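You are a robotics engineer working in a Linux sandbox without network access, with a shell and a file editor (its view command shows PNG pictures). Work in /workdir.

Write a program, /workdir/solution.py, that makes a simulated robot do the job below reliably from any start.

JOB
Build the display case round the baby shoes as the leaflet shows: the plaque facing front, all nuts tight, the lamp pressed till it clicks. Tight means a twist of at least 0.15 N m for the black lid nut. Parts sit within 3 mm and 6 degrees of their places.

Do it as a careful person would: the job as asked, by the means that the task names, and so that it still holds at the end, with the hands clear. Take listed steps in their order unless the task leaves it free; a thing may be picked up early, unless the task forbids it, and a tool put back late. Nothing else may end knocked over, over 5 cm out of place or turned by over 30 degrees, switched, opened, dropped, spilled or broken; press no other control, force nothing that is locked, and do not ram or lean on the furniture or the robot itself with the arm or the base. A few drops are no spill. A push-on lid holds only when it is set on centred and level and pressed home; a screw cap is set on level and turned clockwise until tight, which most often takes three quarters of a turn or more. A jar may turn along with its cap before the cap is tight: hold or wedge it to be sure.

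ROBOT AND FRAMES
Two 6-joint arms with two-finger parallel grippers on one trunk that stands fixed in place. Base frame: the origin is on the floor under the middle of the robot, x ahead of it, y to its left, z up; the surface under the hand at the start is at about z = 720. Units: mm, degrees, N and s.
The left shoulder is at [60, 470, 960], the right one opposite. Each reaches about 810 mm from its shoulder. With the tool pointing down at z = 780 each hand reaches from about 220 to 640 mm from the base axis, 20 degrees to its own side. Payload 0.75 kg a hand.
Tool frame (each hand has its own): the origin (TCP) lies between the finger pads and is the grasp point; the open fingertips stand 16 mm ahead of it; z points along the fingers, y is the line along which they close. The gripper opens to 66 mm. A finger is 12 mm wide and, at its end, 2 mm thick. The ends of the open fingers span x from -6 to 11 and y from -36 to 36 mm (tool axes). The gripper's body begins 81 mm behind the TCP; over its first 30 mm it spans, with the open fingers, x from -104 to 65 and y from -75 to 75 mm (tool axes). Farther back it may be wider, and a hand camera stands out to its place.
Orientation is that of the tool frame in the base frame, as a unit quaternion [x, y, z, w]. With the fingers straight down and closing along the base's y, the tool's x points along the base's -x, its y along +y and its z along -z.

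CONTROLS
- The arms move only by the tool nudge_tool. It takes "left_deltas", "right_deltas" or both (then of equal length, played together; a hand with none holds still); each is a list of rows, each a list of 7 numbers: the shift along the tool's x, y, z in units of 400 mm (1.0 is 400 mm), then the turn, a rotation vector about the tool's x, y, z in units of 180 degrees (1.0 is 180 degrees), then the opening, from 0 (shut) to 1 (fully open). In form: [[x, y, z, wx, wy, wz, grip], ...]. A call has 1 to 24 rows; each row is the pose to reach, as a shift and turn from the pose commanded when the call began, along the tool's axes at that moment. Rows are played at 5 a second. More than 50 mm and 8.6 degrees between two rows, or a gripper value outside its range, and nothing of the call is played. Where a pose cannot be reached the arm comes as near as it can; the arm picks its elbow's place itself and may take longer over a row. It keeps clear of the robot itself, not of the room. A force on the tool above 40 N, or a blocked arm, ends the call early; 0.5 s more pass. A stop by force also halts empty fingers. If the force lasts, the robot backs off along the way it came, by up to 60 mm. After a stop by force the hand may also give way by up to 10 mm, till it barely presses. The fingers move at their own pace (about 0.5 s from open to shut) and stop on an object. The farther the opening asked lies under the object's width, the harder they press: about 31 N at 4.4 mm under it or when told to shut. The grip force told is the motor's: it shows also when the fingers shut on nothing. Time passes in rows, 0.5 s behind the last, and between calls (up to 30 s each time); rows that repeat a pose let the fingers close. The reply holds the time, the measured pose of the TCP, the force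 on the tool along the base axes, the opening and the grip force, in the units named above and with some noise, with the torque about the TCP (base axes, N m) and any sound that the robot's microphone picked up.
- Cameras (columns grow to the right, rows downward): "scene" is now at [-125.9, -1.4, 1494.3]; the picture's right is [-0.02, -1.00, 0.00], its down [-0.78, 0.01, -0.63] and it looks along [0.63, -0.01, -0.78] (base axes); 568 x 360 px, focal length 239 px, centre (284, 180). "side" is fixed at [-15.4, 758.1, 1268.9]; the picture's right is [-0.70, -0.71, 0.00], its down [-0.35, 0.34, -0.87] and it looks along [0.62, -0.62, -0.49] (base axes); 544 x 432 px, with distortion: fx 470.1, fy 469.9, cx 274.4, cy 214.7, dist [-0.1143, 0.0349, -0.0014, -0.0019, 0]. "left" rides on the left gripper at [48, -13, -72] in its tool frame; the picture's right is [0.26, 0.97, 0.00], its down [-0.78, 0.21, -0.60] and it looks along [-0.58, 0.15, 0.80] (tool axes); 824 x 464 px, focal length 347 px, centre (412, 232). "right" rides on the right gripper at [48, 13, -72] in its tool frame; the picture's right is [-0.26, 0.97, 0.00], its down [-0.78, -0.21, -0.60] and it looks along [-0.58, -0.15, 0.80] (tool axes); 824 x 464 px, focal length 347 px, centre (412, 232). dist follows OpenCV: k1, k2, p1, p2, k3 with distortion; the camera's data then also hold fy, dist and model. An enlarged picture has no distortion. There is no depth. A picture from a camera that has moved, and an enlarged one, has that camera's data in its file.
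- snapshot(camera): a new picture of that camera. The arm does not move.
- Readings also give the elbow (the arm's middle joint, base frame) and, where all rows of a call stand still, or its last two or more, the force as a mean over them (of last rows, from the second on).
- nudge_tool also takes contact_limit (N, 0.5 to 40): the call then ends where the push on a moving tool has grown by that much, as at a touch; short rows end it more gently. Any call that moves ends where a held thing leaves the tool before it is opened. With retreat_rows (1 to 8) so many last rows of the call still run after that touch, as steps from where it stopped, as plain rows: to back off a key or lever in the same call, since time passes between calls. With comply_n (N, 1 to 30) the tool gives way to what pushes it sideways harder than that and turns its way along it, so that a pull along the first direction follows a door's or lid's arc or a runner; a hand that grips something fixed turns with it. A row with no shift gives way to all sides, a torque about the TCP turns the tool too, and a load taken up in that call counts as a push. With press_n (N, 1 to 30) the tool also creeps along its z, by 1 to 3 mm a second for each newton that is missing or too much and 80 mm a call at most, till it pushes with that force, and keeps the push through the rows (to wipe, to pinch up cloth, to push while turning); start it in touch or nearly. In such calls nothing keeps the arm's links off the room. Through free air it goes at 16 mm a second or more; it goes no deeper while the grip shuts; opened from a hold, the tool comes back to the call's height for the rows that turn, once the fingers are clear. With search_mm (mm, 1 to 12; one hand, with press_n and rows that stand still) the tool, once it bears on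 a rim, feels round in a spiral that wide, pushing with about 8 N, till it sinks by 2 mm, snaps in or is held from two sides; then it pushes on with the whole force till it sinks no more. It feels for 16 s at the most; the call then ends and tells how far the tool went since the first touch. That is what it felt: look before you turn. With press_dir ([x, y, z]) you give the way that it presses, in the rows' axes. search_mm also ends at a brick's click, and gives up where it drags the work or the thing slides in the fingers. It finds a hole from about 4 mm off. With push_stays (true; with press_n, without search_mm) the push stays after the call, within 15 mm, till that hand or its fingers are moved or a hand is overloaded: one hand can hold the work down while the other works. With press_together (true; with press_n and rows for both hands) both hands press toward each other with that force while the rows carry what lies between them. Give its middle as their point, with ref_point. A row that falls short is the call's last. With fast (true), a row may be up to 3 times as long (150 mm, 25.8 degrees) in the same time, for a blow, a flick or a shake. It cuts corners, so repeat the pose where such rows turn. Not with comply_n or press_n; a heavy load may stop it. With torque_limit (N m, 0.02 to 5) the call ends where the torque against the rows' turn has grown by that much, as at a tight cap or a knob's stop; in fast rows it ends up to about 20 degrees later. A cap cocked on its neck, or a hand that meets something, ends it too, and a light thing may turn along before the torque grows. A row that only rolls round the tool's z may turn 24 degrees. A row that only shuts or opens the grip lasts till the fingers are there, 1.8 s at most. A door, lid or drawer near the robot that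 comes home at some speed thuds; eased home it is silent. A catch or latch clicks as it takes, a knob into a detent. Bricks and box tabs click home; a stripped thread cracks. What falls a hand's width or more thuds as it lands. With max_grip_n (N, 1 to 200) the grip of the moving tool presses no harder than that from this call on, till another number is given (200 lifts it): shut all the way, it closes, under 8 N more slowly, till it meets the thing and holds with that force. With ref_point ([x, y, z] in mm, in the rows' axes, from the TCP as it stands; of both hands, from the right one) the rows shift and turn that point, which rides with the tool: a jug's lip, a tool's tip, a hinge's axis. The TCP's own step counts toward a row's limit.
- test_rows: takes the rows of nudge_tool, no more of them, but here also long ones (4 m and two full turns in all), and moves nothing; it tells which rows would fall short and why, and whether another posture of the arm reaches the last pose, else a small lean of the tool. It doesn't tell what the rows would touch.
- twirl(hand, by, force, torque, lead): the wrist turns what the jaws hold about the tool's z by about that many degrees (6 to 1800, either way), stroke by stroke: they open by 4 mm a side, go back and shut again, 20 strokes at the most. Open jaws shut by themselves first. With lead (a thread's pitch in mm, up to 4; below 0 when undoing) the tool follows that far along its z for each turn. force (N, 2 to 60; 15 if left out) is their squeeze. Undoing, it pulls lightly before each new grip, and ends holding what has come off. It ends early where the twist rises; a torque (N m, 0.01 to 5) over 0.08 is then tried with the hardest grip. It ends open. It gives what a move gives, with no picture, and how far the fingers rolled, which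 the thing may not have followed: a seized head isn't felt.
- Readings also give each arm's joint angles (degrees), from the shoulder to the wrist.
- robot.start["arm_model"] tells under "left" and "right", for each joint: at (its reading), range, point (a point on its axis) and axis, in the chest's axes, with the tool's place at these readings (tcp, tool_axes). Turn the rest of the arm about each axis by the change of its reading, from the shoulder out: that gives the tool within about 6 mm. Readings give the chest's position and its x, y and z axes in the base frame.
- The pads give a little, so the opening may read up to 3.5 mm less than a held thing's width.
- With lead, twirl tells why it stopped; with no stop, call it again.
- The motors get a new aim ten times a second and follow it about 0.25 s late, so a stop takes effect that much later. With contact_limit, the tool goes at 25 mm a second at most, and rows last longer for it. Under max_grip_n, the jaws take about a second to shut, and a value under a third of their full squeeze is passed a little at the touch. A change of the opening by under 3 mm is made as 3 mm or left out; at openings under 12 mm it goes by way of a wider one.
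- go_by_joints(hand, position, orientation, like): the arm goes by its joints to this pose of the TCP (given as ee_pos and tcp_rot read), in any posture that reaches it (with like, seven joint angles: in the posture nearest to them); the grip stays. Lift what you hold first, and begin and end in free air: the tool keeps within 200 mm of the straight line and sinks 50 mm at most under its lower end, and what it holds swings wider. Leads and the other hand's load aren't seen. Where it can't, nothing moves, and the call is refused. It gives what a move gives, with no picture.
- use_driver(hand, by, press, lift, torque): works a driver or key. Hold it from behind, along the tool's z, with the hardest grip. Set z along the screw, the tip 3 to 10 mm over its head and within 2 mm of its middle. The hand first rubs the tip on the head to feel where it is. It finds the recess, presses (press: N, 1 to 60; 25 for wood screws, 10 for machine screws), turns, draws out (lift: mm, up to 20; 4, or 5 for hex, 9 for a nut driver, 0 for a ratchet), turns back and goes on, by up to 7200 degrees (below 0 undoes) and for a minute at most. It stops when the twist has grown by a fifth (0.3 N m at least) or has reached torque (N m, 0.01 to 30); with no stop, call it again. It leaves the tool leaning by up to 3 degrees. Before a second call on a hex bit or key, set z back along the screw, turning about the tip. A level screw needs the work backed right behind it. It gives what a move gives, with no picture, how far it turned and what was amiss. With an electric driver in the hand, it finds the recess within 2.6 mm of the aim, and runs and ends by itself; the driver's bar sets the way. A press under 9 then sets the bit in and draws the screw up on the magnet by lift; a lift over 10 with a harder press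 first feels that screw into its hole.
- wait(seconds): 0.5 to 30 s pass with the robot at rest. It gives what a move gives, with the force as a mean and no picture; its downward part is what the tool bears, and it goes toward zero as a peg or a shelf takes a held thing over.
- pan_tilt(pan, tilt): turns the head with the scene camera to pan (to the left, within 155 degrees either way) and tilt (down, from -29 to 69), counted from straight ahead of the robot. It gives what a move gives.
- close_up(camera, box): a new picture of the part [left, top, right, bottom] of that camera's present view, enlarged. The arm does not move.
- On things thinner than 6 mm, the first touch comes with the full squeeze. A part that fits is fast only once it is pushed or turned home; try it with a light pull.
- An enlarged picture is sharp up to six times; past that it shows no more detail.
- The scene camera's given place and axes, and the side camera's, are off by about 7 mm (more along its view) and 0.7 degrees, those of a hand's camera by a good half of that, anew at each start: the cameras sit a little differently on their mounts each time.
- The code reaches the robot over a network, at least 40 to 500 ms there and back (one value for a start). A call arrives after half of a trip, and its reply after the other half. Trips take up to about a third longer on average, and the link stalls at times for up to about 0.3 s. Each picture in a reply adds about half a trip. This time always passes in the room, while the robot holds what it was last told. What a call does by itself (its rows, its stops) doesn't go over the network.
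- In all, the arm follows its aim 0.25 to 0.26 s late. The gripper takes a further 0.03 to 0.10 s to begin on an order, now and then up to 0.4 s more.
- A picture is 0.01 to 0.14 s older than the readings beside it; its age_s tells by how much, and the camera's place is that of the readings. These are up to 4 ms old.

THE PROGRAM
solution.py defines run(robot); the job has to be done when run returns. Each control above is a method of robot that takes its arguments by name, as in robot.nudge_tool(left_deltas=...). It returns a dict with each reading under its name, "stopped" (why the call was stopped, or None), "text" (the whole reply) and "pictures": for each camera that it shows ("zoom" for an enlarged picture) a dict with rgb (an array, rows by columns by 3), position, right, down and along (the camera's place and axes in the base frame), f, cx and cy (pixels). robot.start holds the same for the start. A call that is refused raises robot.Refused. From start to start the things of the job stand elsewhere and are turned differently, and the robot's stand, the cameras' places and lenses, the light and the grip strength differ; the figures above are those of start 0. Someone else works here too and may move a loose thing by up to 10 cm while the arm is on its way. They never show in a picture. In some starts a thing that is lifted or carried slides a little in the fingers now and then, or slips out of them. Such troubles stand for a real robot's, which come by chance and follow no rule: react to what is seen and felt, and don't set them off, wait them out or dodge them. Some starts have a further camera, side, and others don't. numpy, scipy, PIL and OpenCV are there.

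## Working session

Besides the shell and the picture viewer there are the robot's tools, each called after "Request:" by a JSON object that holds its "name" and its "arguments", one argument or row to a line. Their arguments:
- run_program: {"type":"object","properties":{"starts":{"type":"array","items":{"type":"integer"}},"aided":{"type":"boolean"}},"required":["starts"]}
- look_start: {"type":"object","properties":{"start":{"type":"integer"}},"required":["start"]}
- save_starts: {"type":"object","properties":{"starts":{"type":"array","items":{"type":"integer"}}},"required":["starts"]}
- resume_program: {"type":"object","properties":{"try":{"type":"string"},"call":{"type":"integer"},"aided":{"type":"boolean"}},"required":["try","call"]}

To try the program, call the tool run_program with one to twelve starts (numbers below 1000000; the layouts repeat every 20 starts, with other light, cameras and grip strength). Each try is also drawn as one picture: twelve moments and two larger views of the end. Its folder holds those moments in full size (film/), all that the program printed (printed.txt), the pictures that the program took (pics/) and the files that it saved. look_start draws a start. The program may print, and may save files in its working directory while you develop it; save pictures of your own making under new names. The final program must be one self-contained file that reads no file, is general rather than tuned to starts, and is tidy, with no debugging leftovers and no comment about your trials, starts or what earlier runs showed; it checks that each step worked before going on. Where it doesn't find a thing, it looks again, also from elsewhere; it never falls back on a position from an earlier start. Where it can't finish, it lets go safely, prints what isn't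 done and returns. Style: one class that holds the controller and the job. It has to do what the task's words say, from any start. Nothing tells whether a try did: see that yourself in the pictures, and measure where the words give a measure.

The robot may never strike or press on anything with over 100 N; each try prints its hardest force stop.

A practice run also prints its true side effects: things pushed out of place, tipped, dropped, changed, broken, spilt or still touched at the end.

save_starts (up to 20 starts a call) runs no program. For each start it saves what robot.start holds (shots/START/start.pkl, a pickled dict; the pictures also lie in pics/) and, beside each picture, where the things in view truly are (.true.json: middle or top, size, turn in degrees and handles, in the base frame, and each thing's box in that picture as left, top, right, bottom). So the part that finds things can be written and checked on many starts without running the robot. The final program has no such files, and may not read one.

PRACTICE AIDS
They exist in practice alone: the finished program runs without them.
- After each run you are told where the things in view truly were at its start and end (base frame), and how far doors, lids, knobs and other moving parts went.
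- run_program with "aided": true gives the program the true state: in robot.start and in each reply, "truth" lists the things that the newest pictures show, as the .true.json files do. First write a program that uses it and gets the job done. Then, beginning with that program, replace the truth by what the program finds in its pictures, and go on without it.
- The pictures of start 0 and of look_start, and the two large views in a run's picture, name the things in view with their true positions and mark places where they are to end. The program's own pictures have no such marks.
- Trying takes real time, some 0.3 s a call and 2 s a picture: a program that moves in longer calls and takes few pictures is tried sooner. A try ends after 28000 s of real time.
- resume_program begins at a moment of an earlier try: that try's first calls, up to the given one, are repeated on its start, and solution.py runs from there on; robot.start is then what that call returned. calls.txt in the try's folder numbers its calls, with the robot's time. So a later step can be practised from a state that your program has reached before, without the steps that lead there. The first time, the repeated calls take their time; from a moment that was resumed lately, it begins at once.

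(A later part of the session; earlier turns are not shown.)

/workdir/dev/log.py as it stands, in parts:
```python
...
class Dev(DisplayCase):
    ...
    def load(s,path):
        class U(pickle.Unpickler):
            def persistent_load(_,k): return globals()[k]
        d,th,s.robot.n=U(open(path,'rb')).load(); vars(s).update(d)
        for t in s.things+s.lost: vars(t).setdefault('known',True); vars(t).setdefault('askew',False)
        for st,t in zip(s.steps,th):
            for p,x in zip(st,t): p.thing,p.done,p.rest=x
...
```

Request:
{"name": "run_program", "arguments": {
  "starts": [261,269,277,267,278,263,264,272,266,262,274,279]
}}

```text
start 261: the program ran to its end; ended at 1907 s after 1272 calls; force stops 0; side effects: none; picture: runs/021_start261/film.png
truly, at the start (base frame, mm): baby shoe middle [353.0, -335.0, 754.0], turned -90.0 degrees; baby shoe middle [275.0, -335.0, 754.0], turned -90.0 degrees; cedar cube middle [312.0, -487.0, 742.0], turned -80.0 degrees; brass plaque middle [348.0, -465.0, 746.0], turned -90.0 degrees; grooved corner post middle [495.0, -10.0, 771.0], turned -90.0 degrees; grooved corner post middle [495.0, -70.0, 771.0], turned -90.0 degrees; grooved corner post middle [495.0, -130.0, 771.0], turned -90.0 degrees; grooved corner post middle [495.0, -190.0, 771.0], turned -90.0 degrees; green back panel middle [518.0, -370.0, 768.0], turned -90.0 degrees; long clear pane middle [483.0, -370.0, 768.0], turned -90.0 degrees; short clear pane middle [448.0, -370.0, 768.0], turned -90.0 degrees; short clear pane middle [413.0, -370.0, 768.0], turned -90.0 degrees; clear case lid middle [428.0, 180.0, 751.0], turned -90.0 degrees; black lid nut middle [278.0, 292.0, 736.0], turned -90.0 degrees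; black lid nut middle [278.0, 239.0, 736.0], turned -90.0 degrees; black lid nut middle [278.0, 186.0, 736.0], turned -90.0 degrees
truly, at the end (base frame, mm): baby shoe middle [313.0, -76.0, 772.0], turned -89.0 degrees; baby shoe middle [375.0, -76.0, 772.0], turned -89.0 degrees; cedar cube middle [373.0, -172.0, 756.0], turned 0.0 degrees; brass plaque middle [309.0, -173.0, 760.0], turned -90.0 degrees; grooved corner post middle [274.0, 3.0, 788.0], turned 180.0 degrees; grooved corner post middle [276.0, -207.0, 788.0], turned 90.0 degrees; grooved corner post middle [414.0, 4.0, 788.0], turned -90.0 degrees; grooved corner post middle [415.0, -206.0, 788.0], turned -90.0 degrees; green back panel middle [414.0, -101.0, 790.0], turned -90.0 degrees; long clear pane middle [275.0, -102.0, 790.0], turned -89.0 degrees; short clear pane middle [346.0, -206.0, 790.0], turned -179.0 degrees; short clear pane middle [344.0, 3.0, 790.0], turned -180.0 degrees; clear case lid middle [344.0, -102.0, 837.0], turned 90.0 degrees; black lid nut middle [275.0, -207.0, 839.0], turned 75.0 degrees; black lid nut middle [414.0, 4.0, 839.0], turned 35.0 degrees; black lid nut middle [274.0, 3.0, 839.0], turned 130.0 degrees
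Setback: the lid does not go in.
The display case is built.

start 269: the program ran to its end; ended at 1767 s after 1081 calls; force stops 0; side effects: none; picture: runs/021_start269/film.png
truly, at the start (base frame, mm): baby shoe middle [353.0, -235.0, 754.0], turned -90.0 degrees; baby shoe middle [275.0, -235.0, 754.0], turned -90.0 degrees; cedar cube middle [448.0, -407.0, 742.0], turned -135.0 degrees; brass plaque middle [348.0, -365.0, 746.0], turned -90.0 degrees; grooved corner post middle [495.0, 90.0, 771.0], turned -90.0 degrees; grooved corner post middle [495.0, 30.0, 771.0], turned -90.0 degrees; grooved corner post middle [495.0, -30.0, 771.0], turned -90.0 degrees; grooved corner post middle [495.0, -90.0, 771.0], turned -90.0 degrees; green back panel middle [518.0, -270.0, 768.0], turned -90.0 degrees; long clear pane middle [483.0, -270.0, 768.0], turned -90.0 degrees; short clear pane middle [448.0, -270.0, 768.0], turned -90.0 degrees; short clear pane middle [413.0, -270.0, 768.0], turned -90.0 degrees; clear case lid middle [428.0, 280.0, 751.0], turned -90.0 degrees; black lid nut middle [278.0, 392.0, 736.0], turned -90.0 degrees; black lid nut middle [278.0, 339.0, 736.0], turned -90.0 degrees; black lid nut middle [280.0, 299.0, 736.0], turned -177.0 degrees
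truly, at the end (base frame, mm): baby shoe middle [314.0, 27.0, 772.0], turned -90.0 degrees; baby shoe middle [378.0, 27.0, 772.0], turned -90.0 degrees; cedar cube middle [375.0, -71.0, 756.0], turned -90.0 degrees; brass plaque middle [311.0, -71.0, 760.0], turned -90.0 degrees; grooved corner post middle [418.0, 105.0, 788.0], turned 90.0 degrees; grooved corner post middle [277.0, 105.0, 788.0], turned 90.0 degrees; grooved corner post middle [277.0, -105.0, 788.0], turned 90.0 degrees; grooved corner post middle [417.0, -105.0, 788.0], turned 89.0 degrees; green back panel middle [417.0, 0.0, 790.0], turned 90.0 degrees; long clear pane middle [278.0, -1.0, 790.0], turned -90.0 degrees; short clear pane middle [347.0, -105.0, 790.0], turned -180.0 degrees; short clear pane middle [348.0, 105.0, 790.0], turned 180.0 degrees; clear case lid middle [347.0, 0.0, 837.0], turned -90.0 degrees; black lid nut middle [417.0, -105.0, 839.0], turned 7.0 degrees; black lid nut middle [277.0, 105.0, 839.0], turned -145.0 degrees; black lid nut middle [277.0, -105.0, 839.0], turned -64.0 degrees
The display case is built.

start 277: the program ran to its end; ended at 1510 s after 1109 calls; force stops 0; side effects: none; picture: runs/021_start277/film.png
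truly, at the start (base frame, mm): baby shoe middle [353.0, -235.0, 754.0], turned -90.0 degrees; baby shoe middle [275.0, -235.0, 754.0], turned -90.0 degrees; cedar cube middle [468.0, -130.0, 742.0], turned -86.0 degrees; brass plaque middle [348.0, -365.0, 746.0], turned -90.0 degrees; grooved corner post middle [495.0, 90.0, 771.0], turned -90.0 degrees; grooved corner post middle [495.0, 30.0, 771.0], turned -90.0 degrees; grooved corner post middle [495.0, -30.0, 771.0], turned -90.0 degrees; grooved corner post middle [495.0, -90.0, 771.0], turned -90.0 degrees; green back panel middle [518.0, -270.0, 768.0], turned -90.0 degrees; long clear pane middle [483.0, -270.0, 768.0], turned -90.0 degrees; short clear pane middle [448.0, -270.0, 768.0], turned -90.0 degrees; short clear pane middle [413.0, -270.0, 768.0], turned -90.0 degrees; clear case lid middle [428.0, 280.0, 751.0], turned -90.0 degrees; black lid nut middle [278.0, 392.0, 736.0], turned -90.0 degrees; black lid nut middle [278.0, 339.0, 736.0], turned -90.0 degrees; black lid nut middle [278.0, 286.0, 736.0], turned -90.0 degrees
truly, at the end (base frame, mm): baby shoe middle [315.0, 25.0, 772.0], turned -91.0 degrees; baby shoe middle [378.0, 24.0, 772.0], turned -91.0 degrees; cedar cube middle [373.0, -73.0, 756.0], turned 89.0 degrees; brass plaque middle [309.0, -73.0, 760.0], turned -91.0 degrees; grooved corner post middle [418.0, 102.0, 788.0], turned 179.0 degrees; grooved corner post middle [278.0, 104.0, 788.0], turned 89.0 degrees; grooved corner post middle [275.0, -106.0, 788.0], turned 179.0 degrees; grooved corner post middle [415.0, -108.0, 788.0], turned 88.0 degrees; green back panel middle [417.0, -3.0, 790.0], turned 89.0 degrees; long clear pane middle [276.0, -1.0, 790.0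], turned -91.0 degrees; short clear pane middle [345.0, -106.0, 790.0], turned 179.0 degrees; short clear pane middle [348.0, 102.0, 790.0], turned 179.0 degrees; clear case lid middle [347.0, -2.0, 837.0], turned -91.0 degrees; black lid nut middle [278.0, 104.0, 839.0], turned -163.0 degrees; black lid nut middle [275.0, -106.0, 839.0], turned 46.0 degrees; black lid nut middle [415.0, -108.0, 839.0], turned 32.0 degrees
Setback: something is in the way of the lamp.
The display case is built.

start 267: the program ran to its end; ended at 1850 s after 1108 calls; force stops 0; side effects: none; picture: runs/021_start267/film.png
truly, at the start (base frame, mm): baby shoe middle [353.0, -185.0, 754.0], turned -90.0 degrees; baby shoe middle [275.0, -185.0, 754.0], turned -90.0 degrees; cedar cube middle [290.0, -386.0, 736.0], turned 158.0 degrees; brass plaque middle [348.0, -315.0, 746.0], turned -90.0 degrees; grooved corner post middle [495.0, 140.0, 771.0], turned -90.0 degrees; grooved corner post middle [495.0, 80.0, 771.0], turned -90.0 degrees; grooved corner post middle [495.0, 20.0, 771.0], turned -90.0 degrees; grooved corner post middle [495.0, -40.0, 771.0], turned -90.0 degrees; green back panel middle [518.0, -220.0, 768.0], turned -90.0 degrees; long clear pane middle [483.0, -220.0, 768.0], turned -90.0 degrees; short clear pane middle [448.0, -220.0, 768.0], turned -90.0 degrees; short clear pane middle [413.0, -220.0, 768.0], turned -90.0 degrees; clear case lid middle [428.0, 330.0, 751.0], turned -90.0 degrees; black lid nut middle [288.0, 454.0, 736.0], turned 76.0 degrees; black lid nut middle [278.0, 389.0, 736.0], turned -90.0 degrees; black lid nut middle [276.0, 349.0, 736.0], turned 57.0 degrees
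truly, at the end (base frame, mm): baby shoe middle [315.0, 77.0, 772.0], turned -91.0 degrees; baby shoe middle [379.0, 76.0, 772.0], turned -91.0 degrees; cedar cube middle [373.0, -22.0, 756.0], turned -91.0 degrees; brass plaque middle [310.0, -21.0, 760.0], turned -91.0 degrees; grooved corner post middle [418.0, 153.0, 788.0], turned -89.0 degrees; grooved corner post middle [275.0, -55.0, 788.0], turned 179.0 degrees; grooved corner post middle [278.0, 155.0, 788.0], turned 90.0 degrees; grooved corner post middle [415.0, -57.0, 788.0], turned -92.0 degrees; green back panel middle [417.0, 48.0, 790.0], turned 89.0 degrees; long clear pane middle [277.0, 51.0, 790.0], turned -91.0 degrees; short clear pane middle [345.0, -56.0, 790.0], turned 179.0 degrees; short clear pane middle [348.0, 154.0, 790.0], turned 179.0 degrees; clear case lid middle [347.0, 49.0, 837.0], turned -91.0 degrees; black lid nut middle [275.0, -55.0, 839.0], turned 41.0 degrees; black lid nut middle [278.0, 155.0, 839.0], turned 146.0 degrees; black lid nut middle [415.0, -57.0, 839.0], turned 74.0 degrees
Setback: the lamp is not where it was.
The display case is built.

start 278: the program ran to its end; ended at 1642 s after 1111 calls; force stops 0; side effects: none; picture: runs/021_start278/film.png
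truly, at the start (base frame, mm): baby shoe middle [453.0, -185.0, 754.0], turned -90.0 degrees; baby shoe middle [375.0, -185.0, 754.0], turned -90.0 degrees; cedar cube middle [510.0, -334.0, 742.0], turned 21.0 degrees; brass plaque middle [448.0, -315.0, 746.0], turned -90.0 degrees; grooved corner post middle [595.0, 140.0, 771.0], turned -90.0 degrees; grooved corner post middle [595.0, 80.0, 771.0], turned -90.0 degrees; grooved corner post middle [595.0, 20.0, 771.0], turned -90.0 degrees; grooved corner post middle [595.0, -40.0, 771.0], turned -90.0 degrees; green back panel middle [618.0, -220.0, 768.0], turned -90.0 degrees; long clear pane middle [583.0, -220.0, 768.0], turned -90.0 degrees; short clear pane middle [548.0, -220.0, 768.0], turned -90.0 degrees; short clear pane middle [513.0, -220.0, 768.0], turned -90.0 degrees; clear case lid middle [528.0, 330.0, 751.0], turned -90.0 degrees; black lid nut middle [367.0, 459.0, 736.0], turned 21.0 degrees; black lid nut middle [383.0, 398.0, 736.0], turned 100.0 degrees; black lid nut middle [365.0, 352.0, 736.0], turned 19.0 degrees
truly, at the end (base frame, mm): baby shoe middle [413.0, 78.0, 772.0], turned -90.0 degrees; baby shoe middle [478.0, 78.0, 772.0], turned -90.0 degrees; cedar cube middle [474.0, -20.0, 756.0], turned -89.0 degrees; brass plaque middle [410.0, -21.0, 760.0], turned -89.0 degrees; grooved corner post middle [516.0, -54.0, 788.0], turned -89.0 degrees; grooved corner post middle [515.0, 156.0, 788.0], turned -178.0 degrees; grooved corner post middle [375.0, 155.0, 788.0], turned -91.0 degrees; grooved corner post middle [376.0, -55.0, 788.0], turned -90.0 degrees; green back panel middle [516.0, 51.0, 790.0], turned -90.0 degrees; long clear pane middle [375.0, 50.0, 790.0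], turned -89.0 degrees; short clear pane middle [446.0, -54.0, 790.0], turned -180.0 degrees; short clear pane middle [445.0, 155.0, 790.0], turned -180.0 degrees; clear case lid middle [445.0, 52.0, 837.0], turned -90.0 degrees; black lid nut middle [376.0, -55.0, 839.0], turned 83.0 degrees; black lid nut middle [516.0, -54.0, 839.0], turned -132.0 degrees; black lid nut middle [375.0, 155.0, 839.0], turned -38.0 degrees
The display case is built.

start 263: the program ran to its end; ended at 1765 s after 1080 calls; force stops 0; side effects: none; picture: runs/021_start263/film.png
truly, at the start (base frame, mm): baby shoe middle [437.0, -237.0, 754.0], turned 88.0 degrees; baby shoe middle [375.0, -235.0, 754.0], turned -90.0 degrees; cedar cube middle [510.0, -446.0, 732.0], turned 17.0 degrees; brass plaque middle [448.0, -365.0, 746.0], turned -90.0 degrees; grooved corner post middle [595.0, 90.0, 771.0], turned -90.0 degrees; grooved corner post middle [595.0, 30.0, 771.0], turned -90.0 degrees; grooved corner post middle [595.0, -30.0, 771.0], turned -90.0 degrees; grooved corner post middle [595.0, -90.0, 771.0], turned -90.0 degrees; green back panel middle [618.0, -270.0, 768.0], turned -90.0 degrees; long clear pane middle [583.0, -270.0, 768.0], turned -90.0 degrees; short clear pane middle [548.0, -270.0, 768.0], turned -90.0 degrees; short clear pane middle [513.0, -270.0, 768.0], turned -90.0 degrees; clear case lid middle [528.0, 280.0, 751.0], turned -90.0 degrees; black lid nut middle [378.0, 392.0, 736.0], turned -90.0 degrees; black lid nut middle [378.0, 339.0, 736.0], turned -90.0 degrees; black lid nut middle [378.0, 286.0, 736.0], turned -90.0 degrees
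truly, at the end (base frame, mm): baby shoe middle [481.0, 27.0, 772.0], turned -90.0 degrees; baby shoe middle [417.0, 27.0, 772.0], turned -91.0 degrees; cedar cube middle [476.0, -71.0, 756.0], turned 0.0 degrees; brass plaque middle [412.0, -71.0, 760.0], turned -91.0 degrees; grooved corner post middle [519.0, 104.0, 788.0], turned 180.0 degrees; grooved corner post middle [378.0, -105.0, 788.0], turned 180.0 degrees; grooved corner post middle [379.0, 105.0, 788.0], turned -1.0 degrees; grooved corner post middle [517.0, -105.0, 788.0], turned 0.0 degrees; green back panel middle [518.0, 0.0, 790.0], turned -91.0 degrees; long clear pane middle [378.0, 0.0, 790.0], turned -90.0 degrees; short clear pane middle [447.0, -105.0, 790.0], turned 180.0 degrees; short clear pane middle [450.0, 104.0, 790.0], turned 0.0 degrees; clear case lid middle [448.0, 0.0, 837.0], turned 90.0 degrees; black lid nut middle [378.0, -105.0, 839.0], turned -4.0 degrees; black lid nut middle [379.0, 105.0, 839.0], turned 156.0 degrees; black lid nut middle [519.0, 104.0, 839.0], turned 92.0 degrees
The display case is built.

start 264: the program ran to its end; ended at 783 s after 474 calls; force stops 0; side effects: none; picture: runs/021_start264/film.png
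truly, at the start (base frame, mm): baby shoe middle [403.0, -185.0, 754.0], turned -90.0 degrees; baby shoe middle [325.0, -185.0, 754.0], turned -90.0 degrees; cedar cube middle [345.0, -338.0, 742.0], turned 73.0 degrees; brass plaque middle [398.0, -315.0, 746.0], turned -90.0 degrees; grooved corner post middle [545.0, 140.0, 771.0], turned -90.0 degrees; grooved corner post middle [545.0, 80.0, 771.0], turned -90.0 degrees; grooved corner post middle [545.0, 20.0, 771.0], turned -90.0 degrees; grooved corner post middle [545.0, -40.0, 771.0], turned -90.0 degrees; green back panel middle [568.0, -220.0, 768.0], turned -90.0 degrees; long clear pane middle [533.0, -220.0, 768.0], turned -90.0 degrees; short clear pane middle [498.0, -220.0, 768.0], turned -90.0 degrees; short clear pane middle [463.0, -220.0, 768.0], turned -90.0 degrees; clear case lid middle [478.0, 330.0, 751.0], turned -90.0 degrees; black lid nut middle [328.0, 442.0, 736.0], turned -90.0 degrees; black lid nut middle [328.0, 389.0, 736.0], turned -90.0 degrees; black lid nut middle [313.0, 333.0, 736.0], turned 171.0 degrees
truly, at the end (base frame, mm): baby shoe middle [366.0, 78.0, 772.0], turned -90.0 degrees; baby shoe middle [428.0, 78.0, 772.0], turned -89.0 degrees; cedar cube middle [427.0, -19.0, 756.0], turned -179.0 degrees; brass plaque middle [363.0, -20.0, 760.0], turned -89.0 degrees; grooved corner post middle [469.0, -53.0, 788.0], turned -89.0 degrees; grooved corner post middle [514.0, 116.0, 752.0], turned -88.0 degrees; grooved corner post middle [467.0, 157.0, 788.0], turned -89.0 degrees; grooved corner post middle [330.0, -55.0, 788.0], turned -89.0 degrees; green back panel middle [568.0, -220.0, 768.0], turned -90.0 degrees; long clear pane middle [533.0, -220.0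, 768.0], turned -90.0 degrees; short clear pane middle [498.0, -220.0, 768.0], turned -90.0 degrees; short clear pane middle [463.0, -220.0, 768.0], turned -90.0 degrees; clear case lid middle [478.0, 330.0, 751.0], turned -90.0 degrees; black lid nut middle [328.0, 442.0, 736.0], turned -90.0 degrees; black lid nut middle [328.0, 389.0, 736.0], turned -90.0 degrees; black lid nut middle [313.0, 333.0, 736.0], turned 171.0 degrees
Setback: dropped on purpose.
Setback: no post is found within reach.
Setback: no post is found within reach.
Setback: no post is found within reach.
Setback: no post is found within reach.
Setback: the post is not where it was.
Giving up: the post is not where it was.
Not done: post, green panel, short pane, short pane, long pane, lid, nut, nut, nut, nut, lamp.

start 272: the program ran to its end; ended at 1611 s after 1202 calls; force stops 0; side effects: none; picture: runs/021_start272/film.png
truly, at the start (base frame, mm): baby shoe middle [453.0, -135.0, 754.0], turned -90.0 degrees; baby shoe middle [375.0, -135.0, 754.0], turned -90.0 degrees; cedar cube middle [407.0, -296.0, 742.0], turned 34.0 degrees; brass plaque middle [448.0, -265.0, 746.0], turned -90.0 degrees; grooved corner post middle [595.0, 190.0, 771.0], turned -90.0 degrees; grooved corner post middle [595.0, 130.0, 771.0], turned -90.0 degrees; grooved corner post middle [595.0, 70.0, 771.0], turned -90.0 degrees; grooved corner post middle [595.0, 10.0, 771.0], turned -90.0 degrees; green back panel middle [618.0, -170.0, 768.0], turned -90.0 degrees; long clear pane middle [583.0, -170.0, 768.0], turned -90.0 degrees; short clear pane middle [548.0, -170.0, 768.0], turned -90.0 degrees; short clear pane middle [513.0, -170.0, 768.0], turned -90.0 degrees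; clear case lid middle [528.0, 380.0, 751.0], turned -90.0 degrees; black lid nut middle [378.0, 492.0, 736.0], turned -90.0 degrees; black lid nut middle [394.0, 453.0, 736.0], turned -144.0 degrees; black lid nut middle [378.0, 386.0, 736.0], turned -90.0 degrees
truly, at the end (base frame, mm): baby shoe middle [410.0, 124.0, 772.0], turned -92.0 degrees; baby shoe middle [475.0, 123.0, 772.0], turned -91.0 degrees; cedar cube middle [467.0, 26.0, 756.0], turned 89.0 degrees; brass plaque middle [405.0, 27.0, 760.0], turned -91.0 degrees; grooved corner post middle [373.0, 204.0, 788.0], turned 89.0 degrees; grooved corner post middle [509.0, -8.0, 788.0], turned 179.0 degrees; grooved corner post middle [514.0, 201.0, 788.0], turned 179.0 degrees; grooved corner post middle [369.0, -6.0, 788.0], turned 179.0 degrees; green back panel middle [511.0, 96.0, 790.0], turned -91.0 degrees; long clear pane middle [370.0, 100.0, 790.0], turned -91.0 degrees; short clear pane middle [439.0, -7.0, 790.0], turned 179.0 degrees; short clear pane middle [443.0, 202.0, 790.0], turned 179.0 degrees; clear case lid middle [440.0, 98.0, 837.0], turned -91.0 degrees; black lid nut middle [373.0, 204.0, 839.0], turned -162.0 degrees; black lid nut middle [369.0, -6.0, 839.0], turned 125.0 degrees; black lid nut middle [509.0, -9.0, 839.0], turned -15.0 degrees
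Setback: dropped on purpose.
Setback: no post is found within reach.
Setback: the post is not where it was.
Setback: dropped on purpose.
The display case is built.

start 266: the program ran to its end; ended at 109 s after 98 calls; force stops 0; side effects: none; picture: runs/021_start266/film.png
truly, at the start (base frame, mm): baby shoe middle [453.0, -285.0, 754.0], turned -90.0 degrees; baby shoe middle [375.0, -285.0, 754.0], turned -90.0 degrees; cedar cube middle [577.0, -454.0, 742.0], turned -31.0 degrees; brass plaque middle [448.0, -415.0, 746.0], turned -90.0 degrees; grooved corner post middle [595.0, 40.0, 771.0], turned -90.0 degrees; grooved corner post middle [595.0, -20.0, 771.0], turned -90.0 degrees; grooved corner post middle [595.0, -80.0, 771.0], turned -90.0 degrees; grooved corner post middle [595.0, -140.0, 771.0], turned -90.0 degrees; green back panel middle [618.0, -320.0, 768.0], turned -90.0 degrees; long clear pane middle [583.0, -320.0, 768.0], turned -90.0 degrees; short clear pane middle [548.0, -320.0, 768.0], turned -90.0 degrees; short clear pane middle [513.0, -320.0, 768.0], turned -90.0 degrees; clear case lid middle [528.0, 230.0, 751.0], turned -90.0 degrees; black lid nut middle [378.0, 342.0, 736.0], turned -90.0 degrees; black lid nut middle [378.0, 289.0, 736.0], turned -90.0 degrees; black lid nut middle [380.0, 223.0, 736.0], turned 134.0 degrees
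truly, at the end (base frame, mm): baby shoe middle [464.0, -284.0, 754.0], turned -94.0 degrees; baby shoe middle [481.0, -23.0, 772.0], turned -90.0 degrees; cedar cube middle [577.0, -454.0, 742.0], turned -31.0 degrees; brass plaque middle [448.0, -415.0, 746.0], turned -90.0 degrees; grooved corner post middle [595.0, 40.0, 771.0], turned -90.0 degrees; grooved corner post middle [595.0, -20.0, 771.0], turned -90.0 degrees; grooved corner post middle [595.0, -80.0, 771.0], turned -90.0 degrees; grooved corner post middle [595.0, -140.0, 771.0], turned -90.0 degrees; green back panel middle [618.0, -320.0, 768.0], turned -90.0 degrees; long clear pane middle [583.0, -320.0, 768.0], turned -90.0 degrees; short clear pane middle [548.0, -320.0, 768.0], turned -90.0 degrees; short clear pane middle [513.0, -320.0, 768.0], turned -90.0 degrees; clear case lid middle [528.0, 230.0, 751.0], turned -90.0 degrees; black lid nut middle [378.0, 342.0, 736.0], turned -90.0 degrees; black lid nut middle [378.0, 289.0, 736.0], turned -90.0 degrees; black lid nut middle [380.0, 223.0, 736.0], turned 134.0 degrees
Setback: dropped on purpose.
Setback: no shoe is found within reach.
Setback: no shoe is found within reach.
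Setback: no shoe is found within reach.
Setback: no shoe is found within reach.
Giving up: no shoe is found within reach.
Not done: shoe, plaque, cube, post, post, post, post, green panel, short pane, short pane, long pane, lid, nut, nut, nut, nut, lamp.

start 262: the program ran to its end; ended at 1620 s after 1113 calls; force stops 0; side effects: none; picture: runs/021_start262/film.png
truly, at the start (base frame, mm): baby shoe middle [403.0, -135.0, 754.0], turned -90.0 degrees; baby shoe middle [325.0, -135.0, 754.0], turned -90.0 degrees; cedar cube middle [512.0, -348.0, 732.0], turned -161.0 degrees; brass plaque middle [398.0, -265.0, 746.0], turned -90.0 degrees; grooved corner post middle [545.0, 190.0, 771.0], turned -90.0 degrees; grooved corner post middle [545.0, 130.0, 771.0], turned -90.0 degrees; grooved corner post middle [545.0, 70.0, 771.0], turned -90.0 degrees; grooved corner post middle [545.0, 10.0, 771.0], turned -90.0 degrees; green back panel middle [568.0, -170.0, 768.0], turned -90.0 degrees; long clear pane middle [533.0, -170.0, 768.0], turned -90.0 degrees; short clear pane middle [498.0, -170.0, 768.0], turned -90.0 degrees; short clear pane middle [463.0, -170.0, 768.0], turned -90.0 degrees; clear case lid middle [478.0, 380.0, 751.0], turned -90.0 degrees; black lid nut middle [312.0, 496.0, 736.0], turned -107.0 degrees; black lid nut middle [328.0, 439.0, 736.0], turned -90.0 degrees; black lid nut middle [328.0, 386.0, 736.0], turned -90.0 degrees
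truly, at the end (base frame, mm): baby shoe middle [365.0, 128.0, 772.0], turned -90.0 degrees; baby shoe middle [428.0, 127.0, 772.0], turned -89.0 degrees; cedar cube middle [424.0, 30.0, 756.0], turned 39.0 degrees; brass plaque middle [361.0, 31.0, 760.0], turned -89.0 degrees; grooved corner post middle [467.0, -3.0, 788.0], turned -90.0 degrees; grooved corner post middle [467.0, 206.0, 788.0], turned 90.0 degrees; grooved corner post middle [327.0, -4.0, 788.0], turned -90.0 degrees; grooved corner post middle [327.0, 206.0, 788.0], turned 90.0 degrees; green back panel middle [466.0, 101.0, 790.0], turned -90.0 degrees; long clear pane middle [327.0, 101.0, 790.0], turned -90.0 degrees; short clear pane middle [397.0, -3.0, 790.0], turned 0.0 degrees; short clear pane middle [396.0, 206.0, 790.0], turned 180.0 degrees; clear case lid middle [396.0, 101.0, 837.0], turned -90.0 degrees; black lid nut middle [326.0, 206.0, 839.0], turned -179.0 degrees; black lid nut middle [327.0, -4.0, 839.0], turned -173.0 degrees; black lid nut middle [466.0, 206.0, 839.0], turned -133.0 degrees
The display case is built.

start 274: the program ran to its end; ended at 1534 s after 1079 calls; force stops 0; side effects: none; picture: runs/021_start274/film.png
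truly, at the start (base frame, mm): baby shoe middle [403.0, -335.0, 754.0], turned -90.0 degrees; baby shoe middle [325.0, -335.0, 754.0], turned -90.0 degrees; cedar cube middle [361.0, -462.0, 742.0], turned 31.0 degrees; brass plaque middle [398.0, -465.0, 746.0], turned -90.0 degrees; grooved corner post middle [545.0, -10.0, 771.0], turned -90.0 degrees; grooved corner post middle [545.0, -70.0, 771.0], turned -90.0 degrees; grooved corner post middle [545.0, -130.0, 771.0], turned -90.0 degrees; grooved corner post middle [545.0, -190.0, 771.0], turned -90.0 degrees; green back panel middle [568.0, -370.0, 768.0], turned -90.0 degrees; long clear pane middle [533.0, -370.0, 768.0], turned -90.0 degrees; short clear pane middle [498.0, -370.0, 768.0], turned -90.0 degrees; short clear pane middle [463.0, -370.0, 768.0], turned -90.0 degrees; clear case lid middle [478.0, 180.0, 751.0], turned -90.0 degrees; black lid nut middle [328.0, 292.0, 736.0], turned -90.0 degrees; black lid nut middle [328.0, 239.0, 736.0], turned -90.0 degrees; black lid nut middle [328.0, 186.0, 736.0], turned -90.0 degrees
truly, at the end (base frame, mm): baby shoe middle [365.0, -74.0, 772.0], turned -91.0 degrees; baby shoe middle [430.0, -73.0, 772.0], turned -91.0 degrees; cedar cube middle [425.0, -171.0, 756.0], turned 0.0 degrees; brass plaque middle [361.0, -170.0, 760.0], turned -91.0 degrees; grooved corner post middle [329.0, 6.0, 788.0], turned -91.0 degrees; grooved corner post middle [327.0, -204.0, 788.0], turned 179.0 degrees; grooved corner post middle [469.0, 4.0, 788.0], turned -91.0 degrees; grooved corner post middle [466.0, -206.0, 788.0], turned -91.0 degrees; green back panel middle [468.0, -101.0, 790.0], turned -91.0 degrees; long clear pane middle [327.0,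 -100.0, 790.0], turned -91.0 degrees; short clear pane middle [396.0, -205.0, 790.0], turned 179.0 degrees; short clear pane middle [399.0, 5.0, 790.0], turned 180.0 degrees; clear case lid middle [398.0, -101.0, 837.0], turned -91.0 degrees; black lid nut middle [329.0, 6.0, 839.0], turned -148.0 degrees; black lid nut middle [469.0, 4.0, 839.0], turned 33.0 degrees; black lid nut middle [326.0, -204.0, 839.0], turned -104.0 degrees
Setback: the nut is not where it was.
The display case is built.

start 279: the program ran to its end; ended at 1577 s after 1173 calls; force stops 0; side effects: none; picture: runs/021_start279/film.png
truly, at the start (base frame, mm): baby shoe middle [453.0, -185.0, 754.0], turned -90.0 degrees; baby shoe middle [375.0, -185.0, 754.0], turned -90.0 degrees; cedar cube middle [296.0, -295.0, 732.0], turned 68.0 degrees; brass plaque middle [448.0, -315.0, 746.0], turned -90.0 degrees; grooved corner post middle [595.0, 140.0, 771.0], turned -90.0 degrees; grooved corner post middle [595.0, 80.0, 771.0], turned -90.0 degrees; grooved corner post middle [595.0, 20.0, 771.0], turned -90.0 degrees; grooved corner post middle [595.0, -40.0, 771.0], turned -90.0 degrees; green back panel middle [618.0, -220.0, 768.0], turned -90.0 degrees; long clear pane middle [583.0, -220.0, 768.0], turned -90.0 degrees; short clear pane middle [548.0, -220.0, 768.0], turned -90.0 degrees; short clear pane middle [513.0, -220.0, 768.0], turned -90.0 degrees; clear case lid middle [528.0, 330.0, 751.0], turned -90.0 degrees; black lid nut middle [378.0, 442.0, 736.0], turned -90.0 degrees; black lid nut middle [378.0, 389.0, 736.0], turned -90.0 degrees; black lid nut middle [395.0, 333.0, 736.0], turned 71.0 degrees
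truly, at the end (base frame, mm): baby shoe middle [415.0, 75.0, 772.0], turned -90.0 degrees; baby shoe middle [479.0, 77.0, 772.0], turned -90.0 degrees; cedar cube middle [476.0, -21.0, 756.0], turned -90.0 degrees; brass plaque middle [410.0, -21.0, 760.0], turned -90.0 degrees; grooved corner post middle [517.0, 156.0, 788.0], turned 180.0 degrees; grooved corner post middle [378.0, -55.0, 788.0], turned -180.0 degrees; grooved corner post middle [377.0, 155.0, 788.0], turned -89.0 degrees; grooved corner post middle [518.0, -55.0, 788.0], turned 0.0 degrees; green back panel middle [518.0, 51.0, 790.0], turned -90.0 degrees; long clear pane middle [378.0, 50.0, 790.0], turned -90.0 degrees; short clear pane middle [448.0, -55.0, 790.0], turned -180.0 degrees; short clear pane middle [447.0, 155.0, 790.0], turned -180.0 degrees; clear case lid middle [447.0, 49.0, 837.0], turned -90.0 degrees; black lid nut middle [377.0, 155.0, 839.0], turned -166.0 degrees; black lid nut middle [518.0, -55.0, 839.0], turned 50.0 degrees; black lid nut middle [378.0, -55.0, 839.0], turned -138.0 degrees
Setback: the shoe is not where it was.
Setback: the shoe slipped out of the fingers.
The display case is built.
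```

View /workdir/runs/021_start262/film.png

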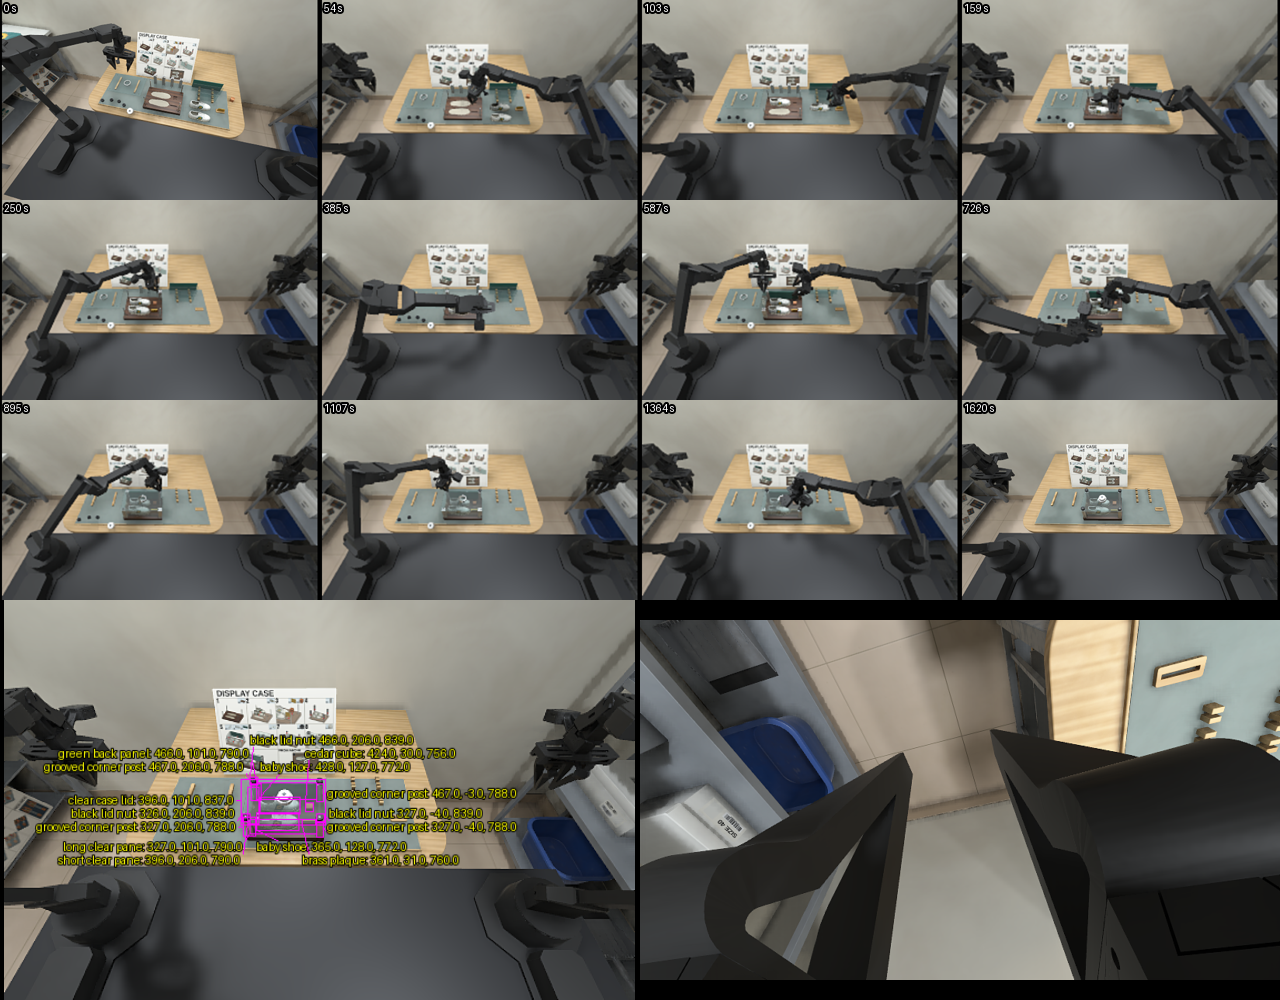

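```bash
cd /workdir; grep -nE "cube" runs/021_start262/log.txt | cut -c1-170; grep -h "released" runs/021_start262/log.txt | head -5; python3 - <<'E'
import json,glob
for s in range(20):
    for f in glob.glob(f'/workdir/shots/{s}/pics/*scene*.true.json'):
        d=json.load(open(f)); d=d if isinstance(d,list) else d.get('things',d)
        for t in d:
            if 'cube' in str(t): print(s,{k:v for k,v in t.items() if k not in('box',)})
E
```

```text
19:[11 t5] found cube [ 111.6 -445.9  -29.1] [-0.  0.  1.] scene 0.76 32.37
101:[111 t163] PLAN cube [ 28. -71.  -8.] right tilt -25.0 hold [ 0.   0.  19.3] cost 2.9  
102:[114 t170]      see right cube ok m0.88 n82 [-3.3 -2.5 -3.9  2.7  0.2  0.9] sd [0.1 0.1 0.6 0.3 0.3 0.3]
103:[116 t172]      see right cube ok m0.82 n88 [-0.3 -0.8  0.6  1.6  0.8 -0.2] sd [0.1 0.3 0.3 0.8 0.2 0.2]
105:[123 t180]      see right cube ok m0.76 n60 [-0.7 -1.3  0.6 -0.4  1.2  0.2] sd [0.2 0.5 0.2 1.4 0.4 0.2]
108:[127 t189]      see right cube ok m0.84 n63 [-0.   0.1  0.9  0.9  0.3 -0.1] sd [0.1 0.5 0.2 1.2 0.4 0.2]
111:[130 t191]      see right cube ok m0.82 n62 [-0.  -0.2  0.6 -0.1  0.3  0. ] sd [0.1 0.4 0.2 1.  0.4 0.2]
117:[140 t202]      see right cube ok m0.91 n73 [ 0.2  0.2  0.8  0.7 -0.2 -0.2] sd [0.3 0.4 0.3 1.  0.8 0.2]
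[56 t92] released [ 0.1 -1.1  0.1 -0.9 -1.   0.2]
[85 t130] released [ 0.2  0.7  0.1 -0.2  0.6  0.5]
[111 t163] released [ 0.6  0.9 -1.8  0.4 -0.2  0.6]
[140 t202] released [-0.1 -0.4 -1.3 -0.2 -0.5 -0. ]
[179 t251] released [-0.   0.2 -0.2 -0.   0.5 -0.2]
0 {'name': 'cedar cube', 'centre': [548.0, -289.0, 742.0], 'size': [24.0, 24.0, 24.0], 'yaw': 58.0, 'tilt': 0, 'foot_top_z': [730.0, 754.0]}
1 {'name': 'cedar cube', 'centre': [312.0, -487.0, 742.0], 'size': [24.0, 24.0, 24.0], 'yaw': -80.0, 'tilt': 0, 'foot_top_z': [730.0, 754.0]}
2 {'name': 'cedar cube', 'centre': [512.0, -348.0, 732.0], 'size': [24.0, 24.0, 24.0], 'yaw': -161.0, 'tilt': 90, 'foot_top_z': [720.0, 744.0]}
3 {'name': 'cedar cube', 'centre': [510.0, -446.0, 732.0], 'size': [24.0, 24.0, 24.0], 'yaw': 17.0, 'tilt': 90, 'foot_top_z': [720.0, 744.0]}
4 {'name': 'cedar cube', 'centre': [345.0, -338.0, 742.0], 'size': [24.0, 24.0, 24.0], 'yaw': 73.0, 'tilt': 0, 'foot_top_z': [730.0, 754.0]}
5 {'name': 'cedar cube', 'centre': [453.0, -402.0, 742.0], 'size': [24.0, 24.0, 24.0], 'yaw': 21.0, 'tilt': 0, 'foot_top_z': [730.0, 754.0]}
6 {'name': 'cedar cube', 'centre': [577.0, -454.0, 742.0], 'size': [24.0, 24.0, 24.0], 'yaw': -31.0, 'tilt': 0, 'foot_top_z': [730.0, 754.0]}
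7 {'name': 'cedar cube', 'centre': [290.0, -386.0, 736.0], 'size': [24.0, 24.0, 24.0], 'yaw': 158.0, 'tilt': 37, 'foot_top_z': [719.0, 753.0]}
8 {'name': 'cedar cube', 'centre': [365.0, -439.0, 732.0], 'size': [24.0, 24.0, 24.0], 'yaw': -27.0, 'tilt': 90, 'foot_top_z': [720.0, 744.0]}
9 {'name': 'cedar cube', 'centre': [448.0, -407.0, 742.0], 'size': [24.0, 24.0, 24.0], 'yaw': -135.0, 'tilt': 0, 'foot_top_z': [730.0, 754.0]}
10 {'name': 'cedar cube', 'centre': [464.0, -97.0, 742.0], 'size': [24.0, 24.0, 24.0], 'yaw': -174.0, 'tilt': 0, 'foot_top_z': [730.0, 754.0]}
11 {'name': 'cedar cube', 'centre': [421.0, -451.0, 732.0], 'size': [24.0, 24.0, 24.0], 'yaw': 123.0, 'tilt': 90, 'foot_top_z': [720.0, 744.0]}
12 {'name': 'cedar cube', 'centre': [407.0, -296.0, 742.0], 'size': [24.0, 24.0, 24.0], 'yaw': 34.0, 'tilt': 0, 'foot_top_z': [730.0, 754.0]}
13 {'name': 'cedar cube', 'centre': [313.0, -444.0, 742.0], 'size': [24.0, 24.0, 24.0], 'yaw': 100.0, 'tilt': 0, 'foot_top_z': [730.0, 754.0]}
14 {'name': 'cedar cube', 'centre': [361.0, -462.0, 742.0], 'size': [24.0, 24.0, 24.0], 'yaw': 31.0, 'tilt': 0, 'foot_top_z': [730.0, 754.0]}
15 {'name': 'cedar cube', 'centre': [365.0, -339.0, 742.0], 'size': [24.0, 24.0, 24.0], 'yaw': 3.0, 'tilt': 0, 'foot_top_z': [730.0, 754.0]}
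16 {'name': 'cedar cube', 'centre': [329.0, -506.0, 742.0], 'size': [24.0, 24.0, 24.0], 'yaw': 45.0, 'tilt': 0, 'foot_top_z': [730.0, 754.0]}
17 {'name': 'cedar cube', 'centre': [468.0, -130.0, 742.0], 'size': [24.0, 24.0, 24.0], 'yaw': -86.0, 'tilt': 0, 'foot_top_z': [730.0, 754.0]}
18 {'name': 'cedar cube', 'centre': [510.0, -334.0, 742.0], 'size': [24.0, 24.0, 24.0], 'yaw': 21.0, 'tilt': 0, 'foot_top_z': [730.0, 754.0]}
19 {'name': 'cedar cube', 'centre': [296.0, -295.0, 732.0], 'size': [24.0, 24.0, 24.0], 'yaw': 68.0, 'tilt': 90, 'foot_top_z': [720.0, 744.0]}
```

```bash
cd /workdir && wc -l src/*.py
```

```text
   144 src/a_geom.py
   210 src/b_edges.py
    77 src/c_arm.py
    82 src/d_views.py
   174 src/e_parts.py
   348 src/f_filter.py
   169 src/g_motion.py
   217 src/h_plan.py
   468 src/i_skills.py
  1889 total
```

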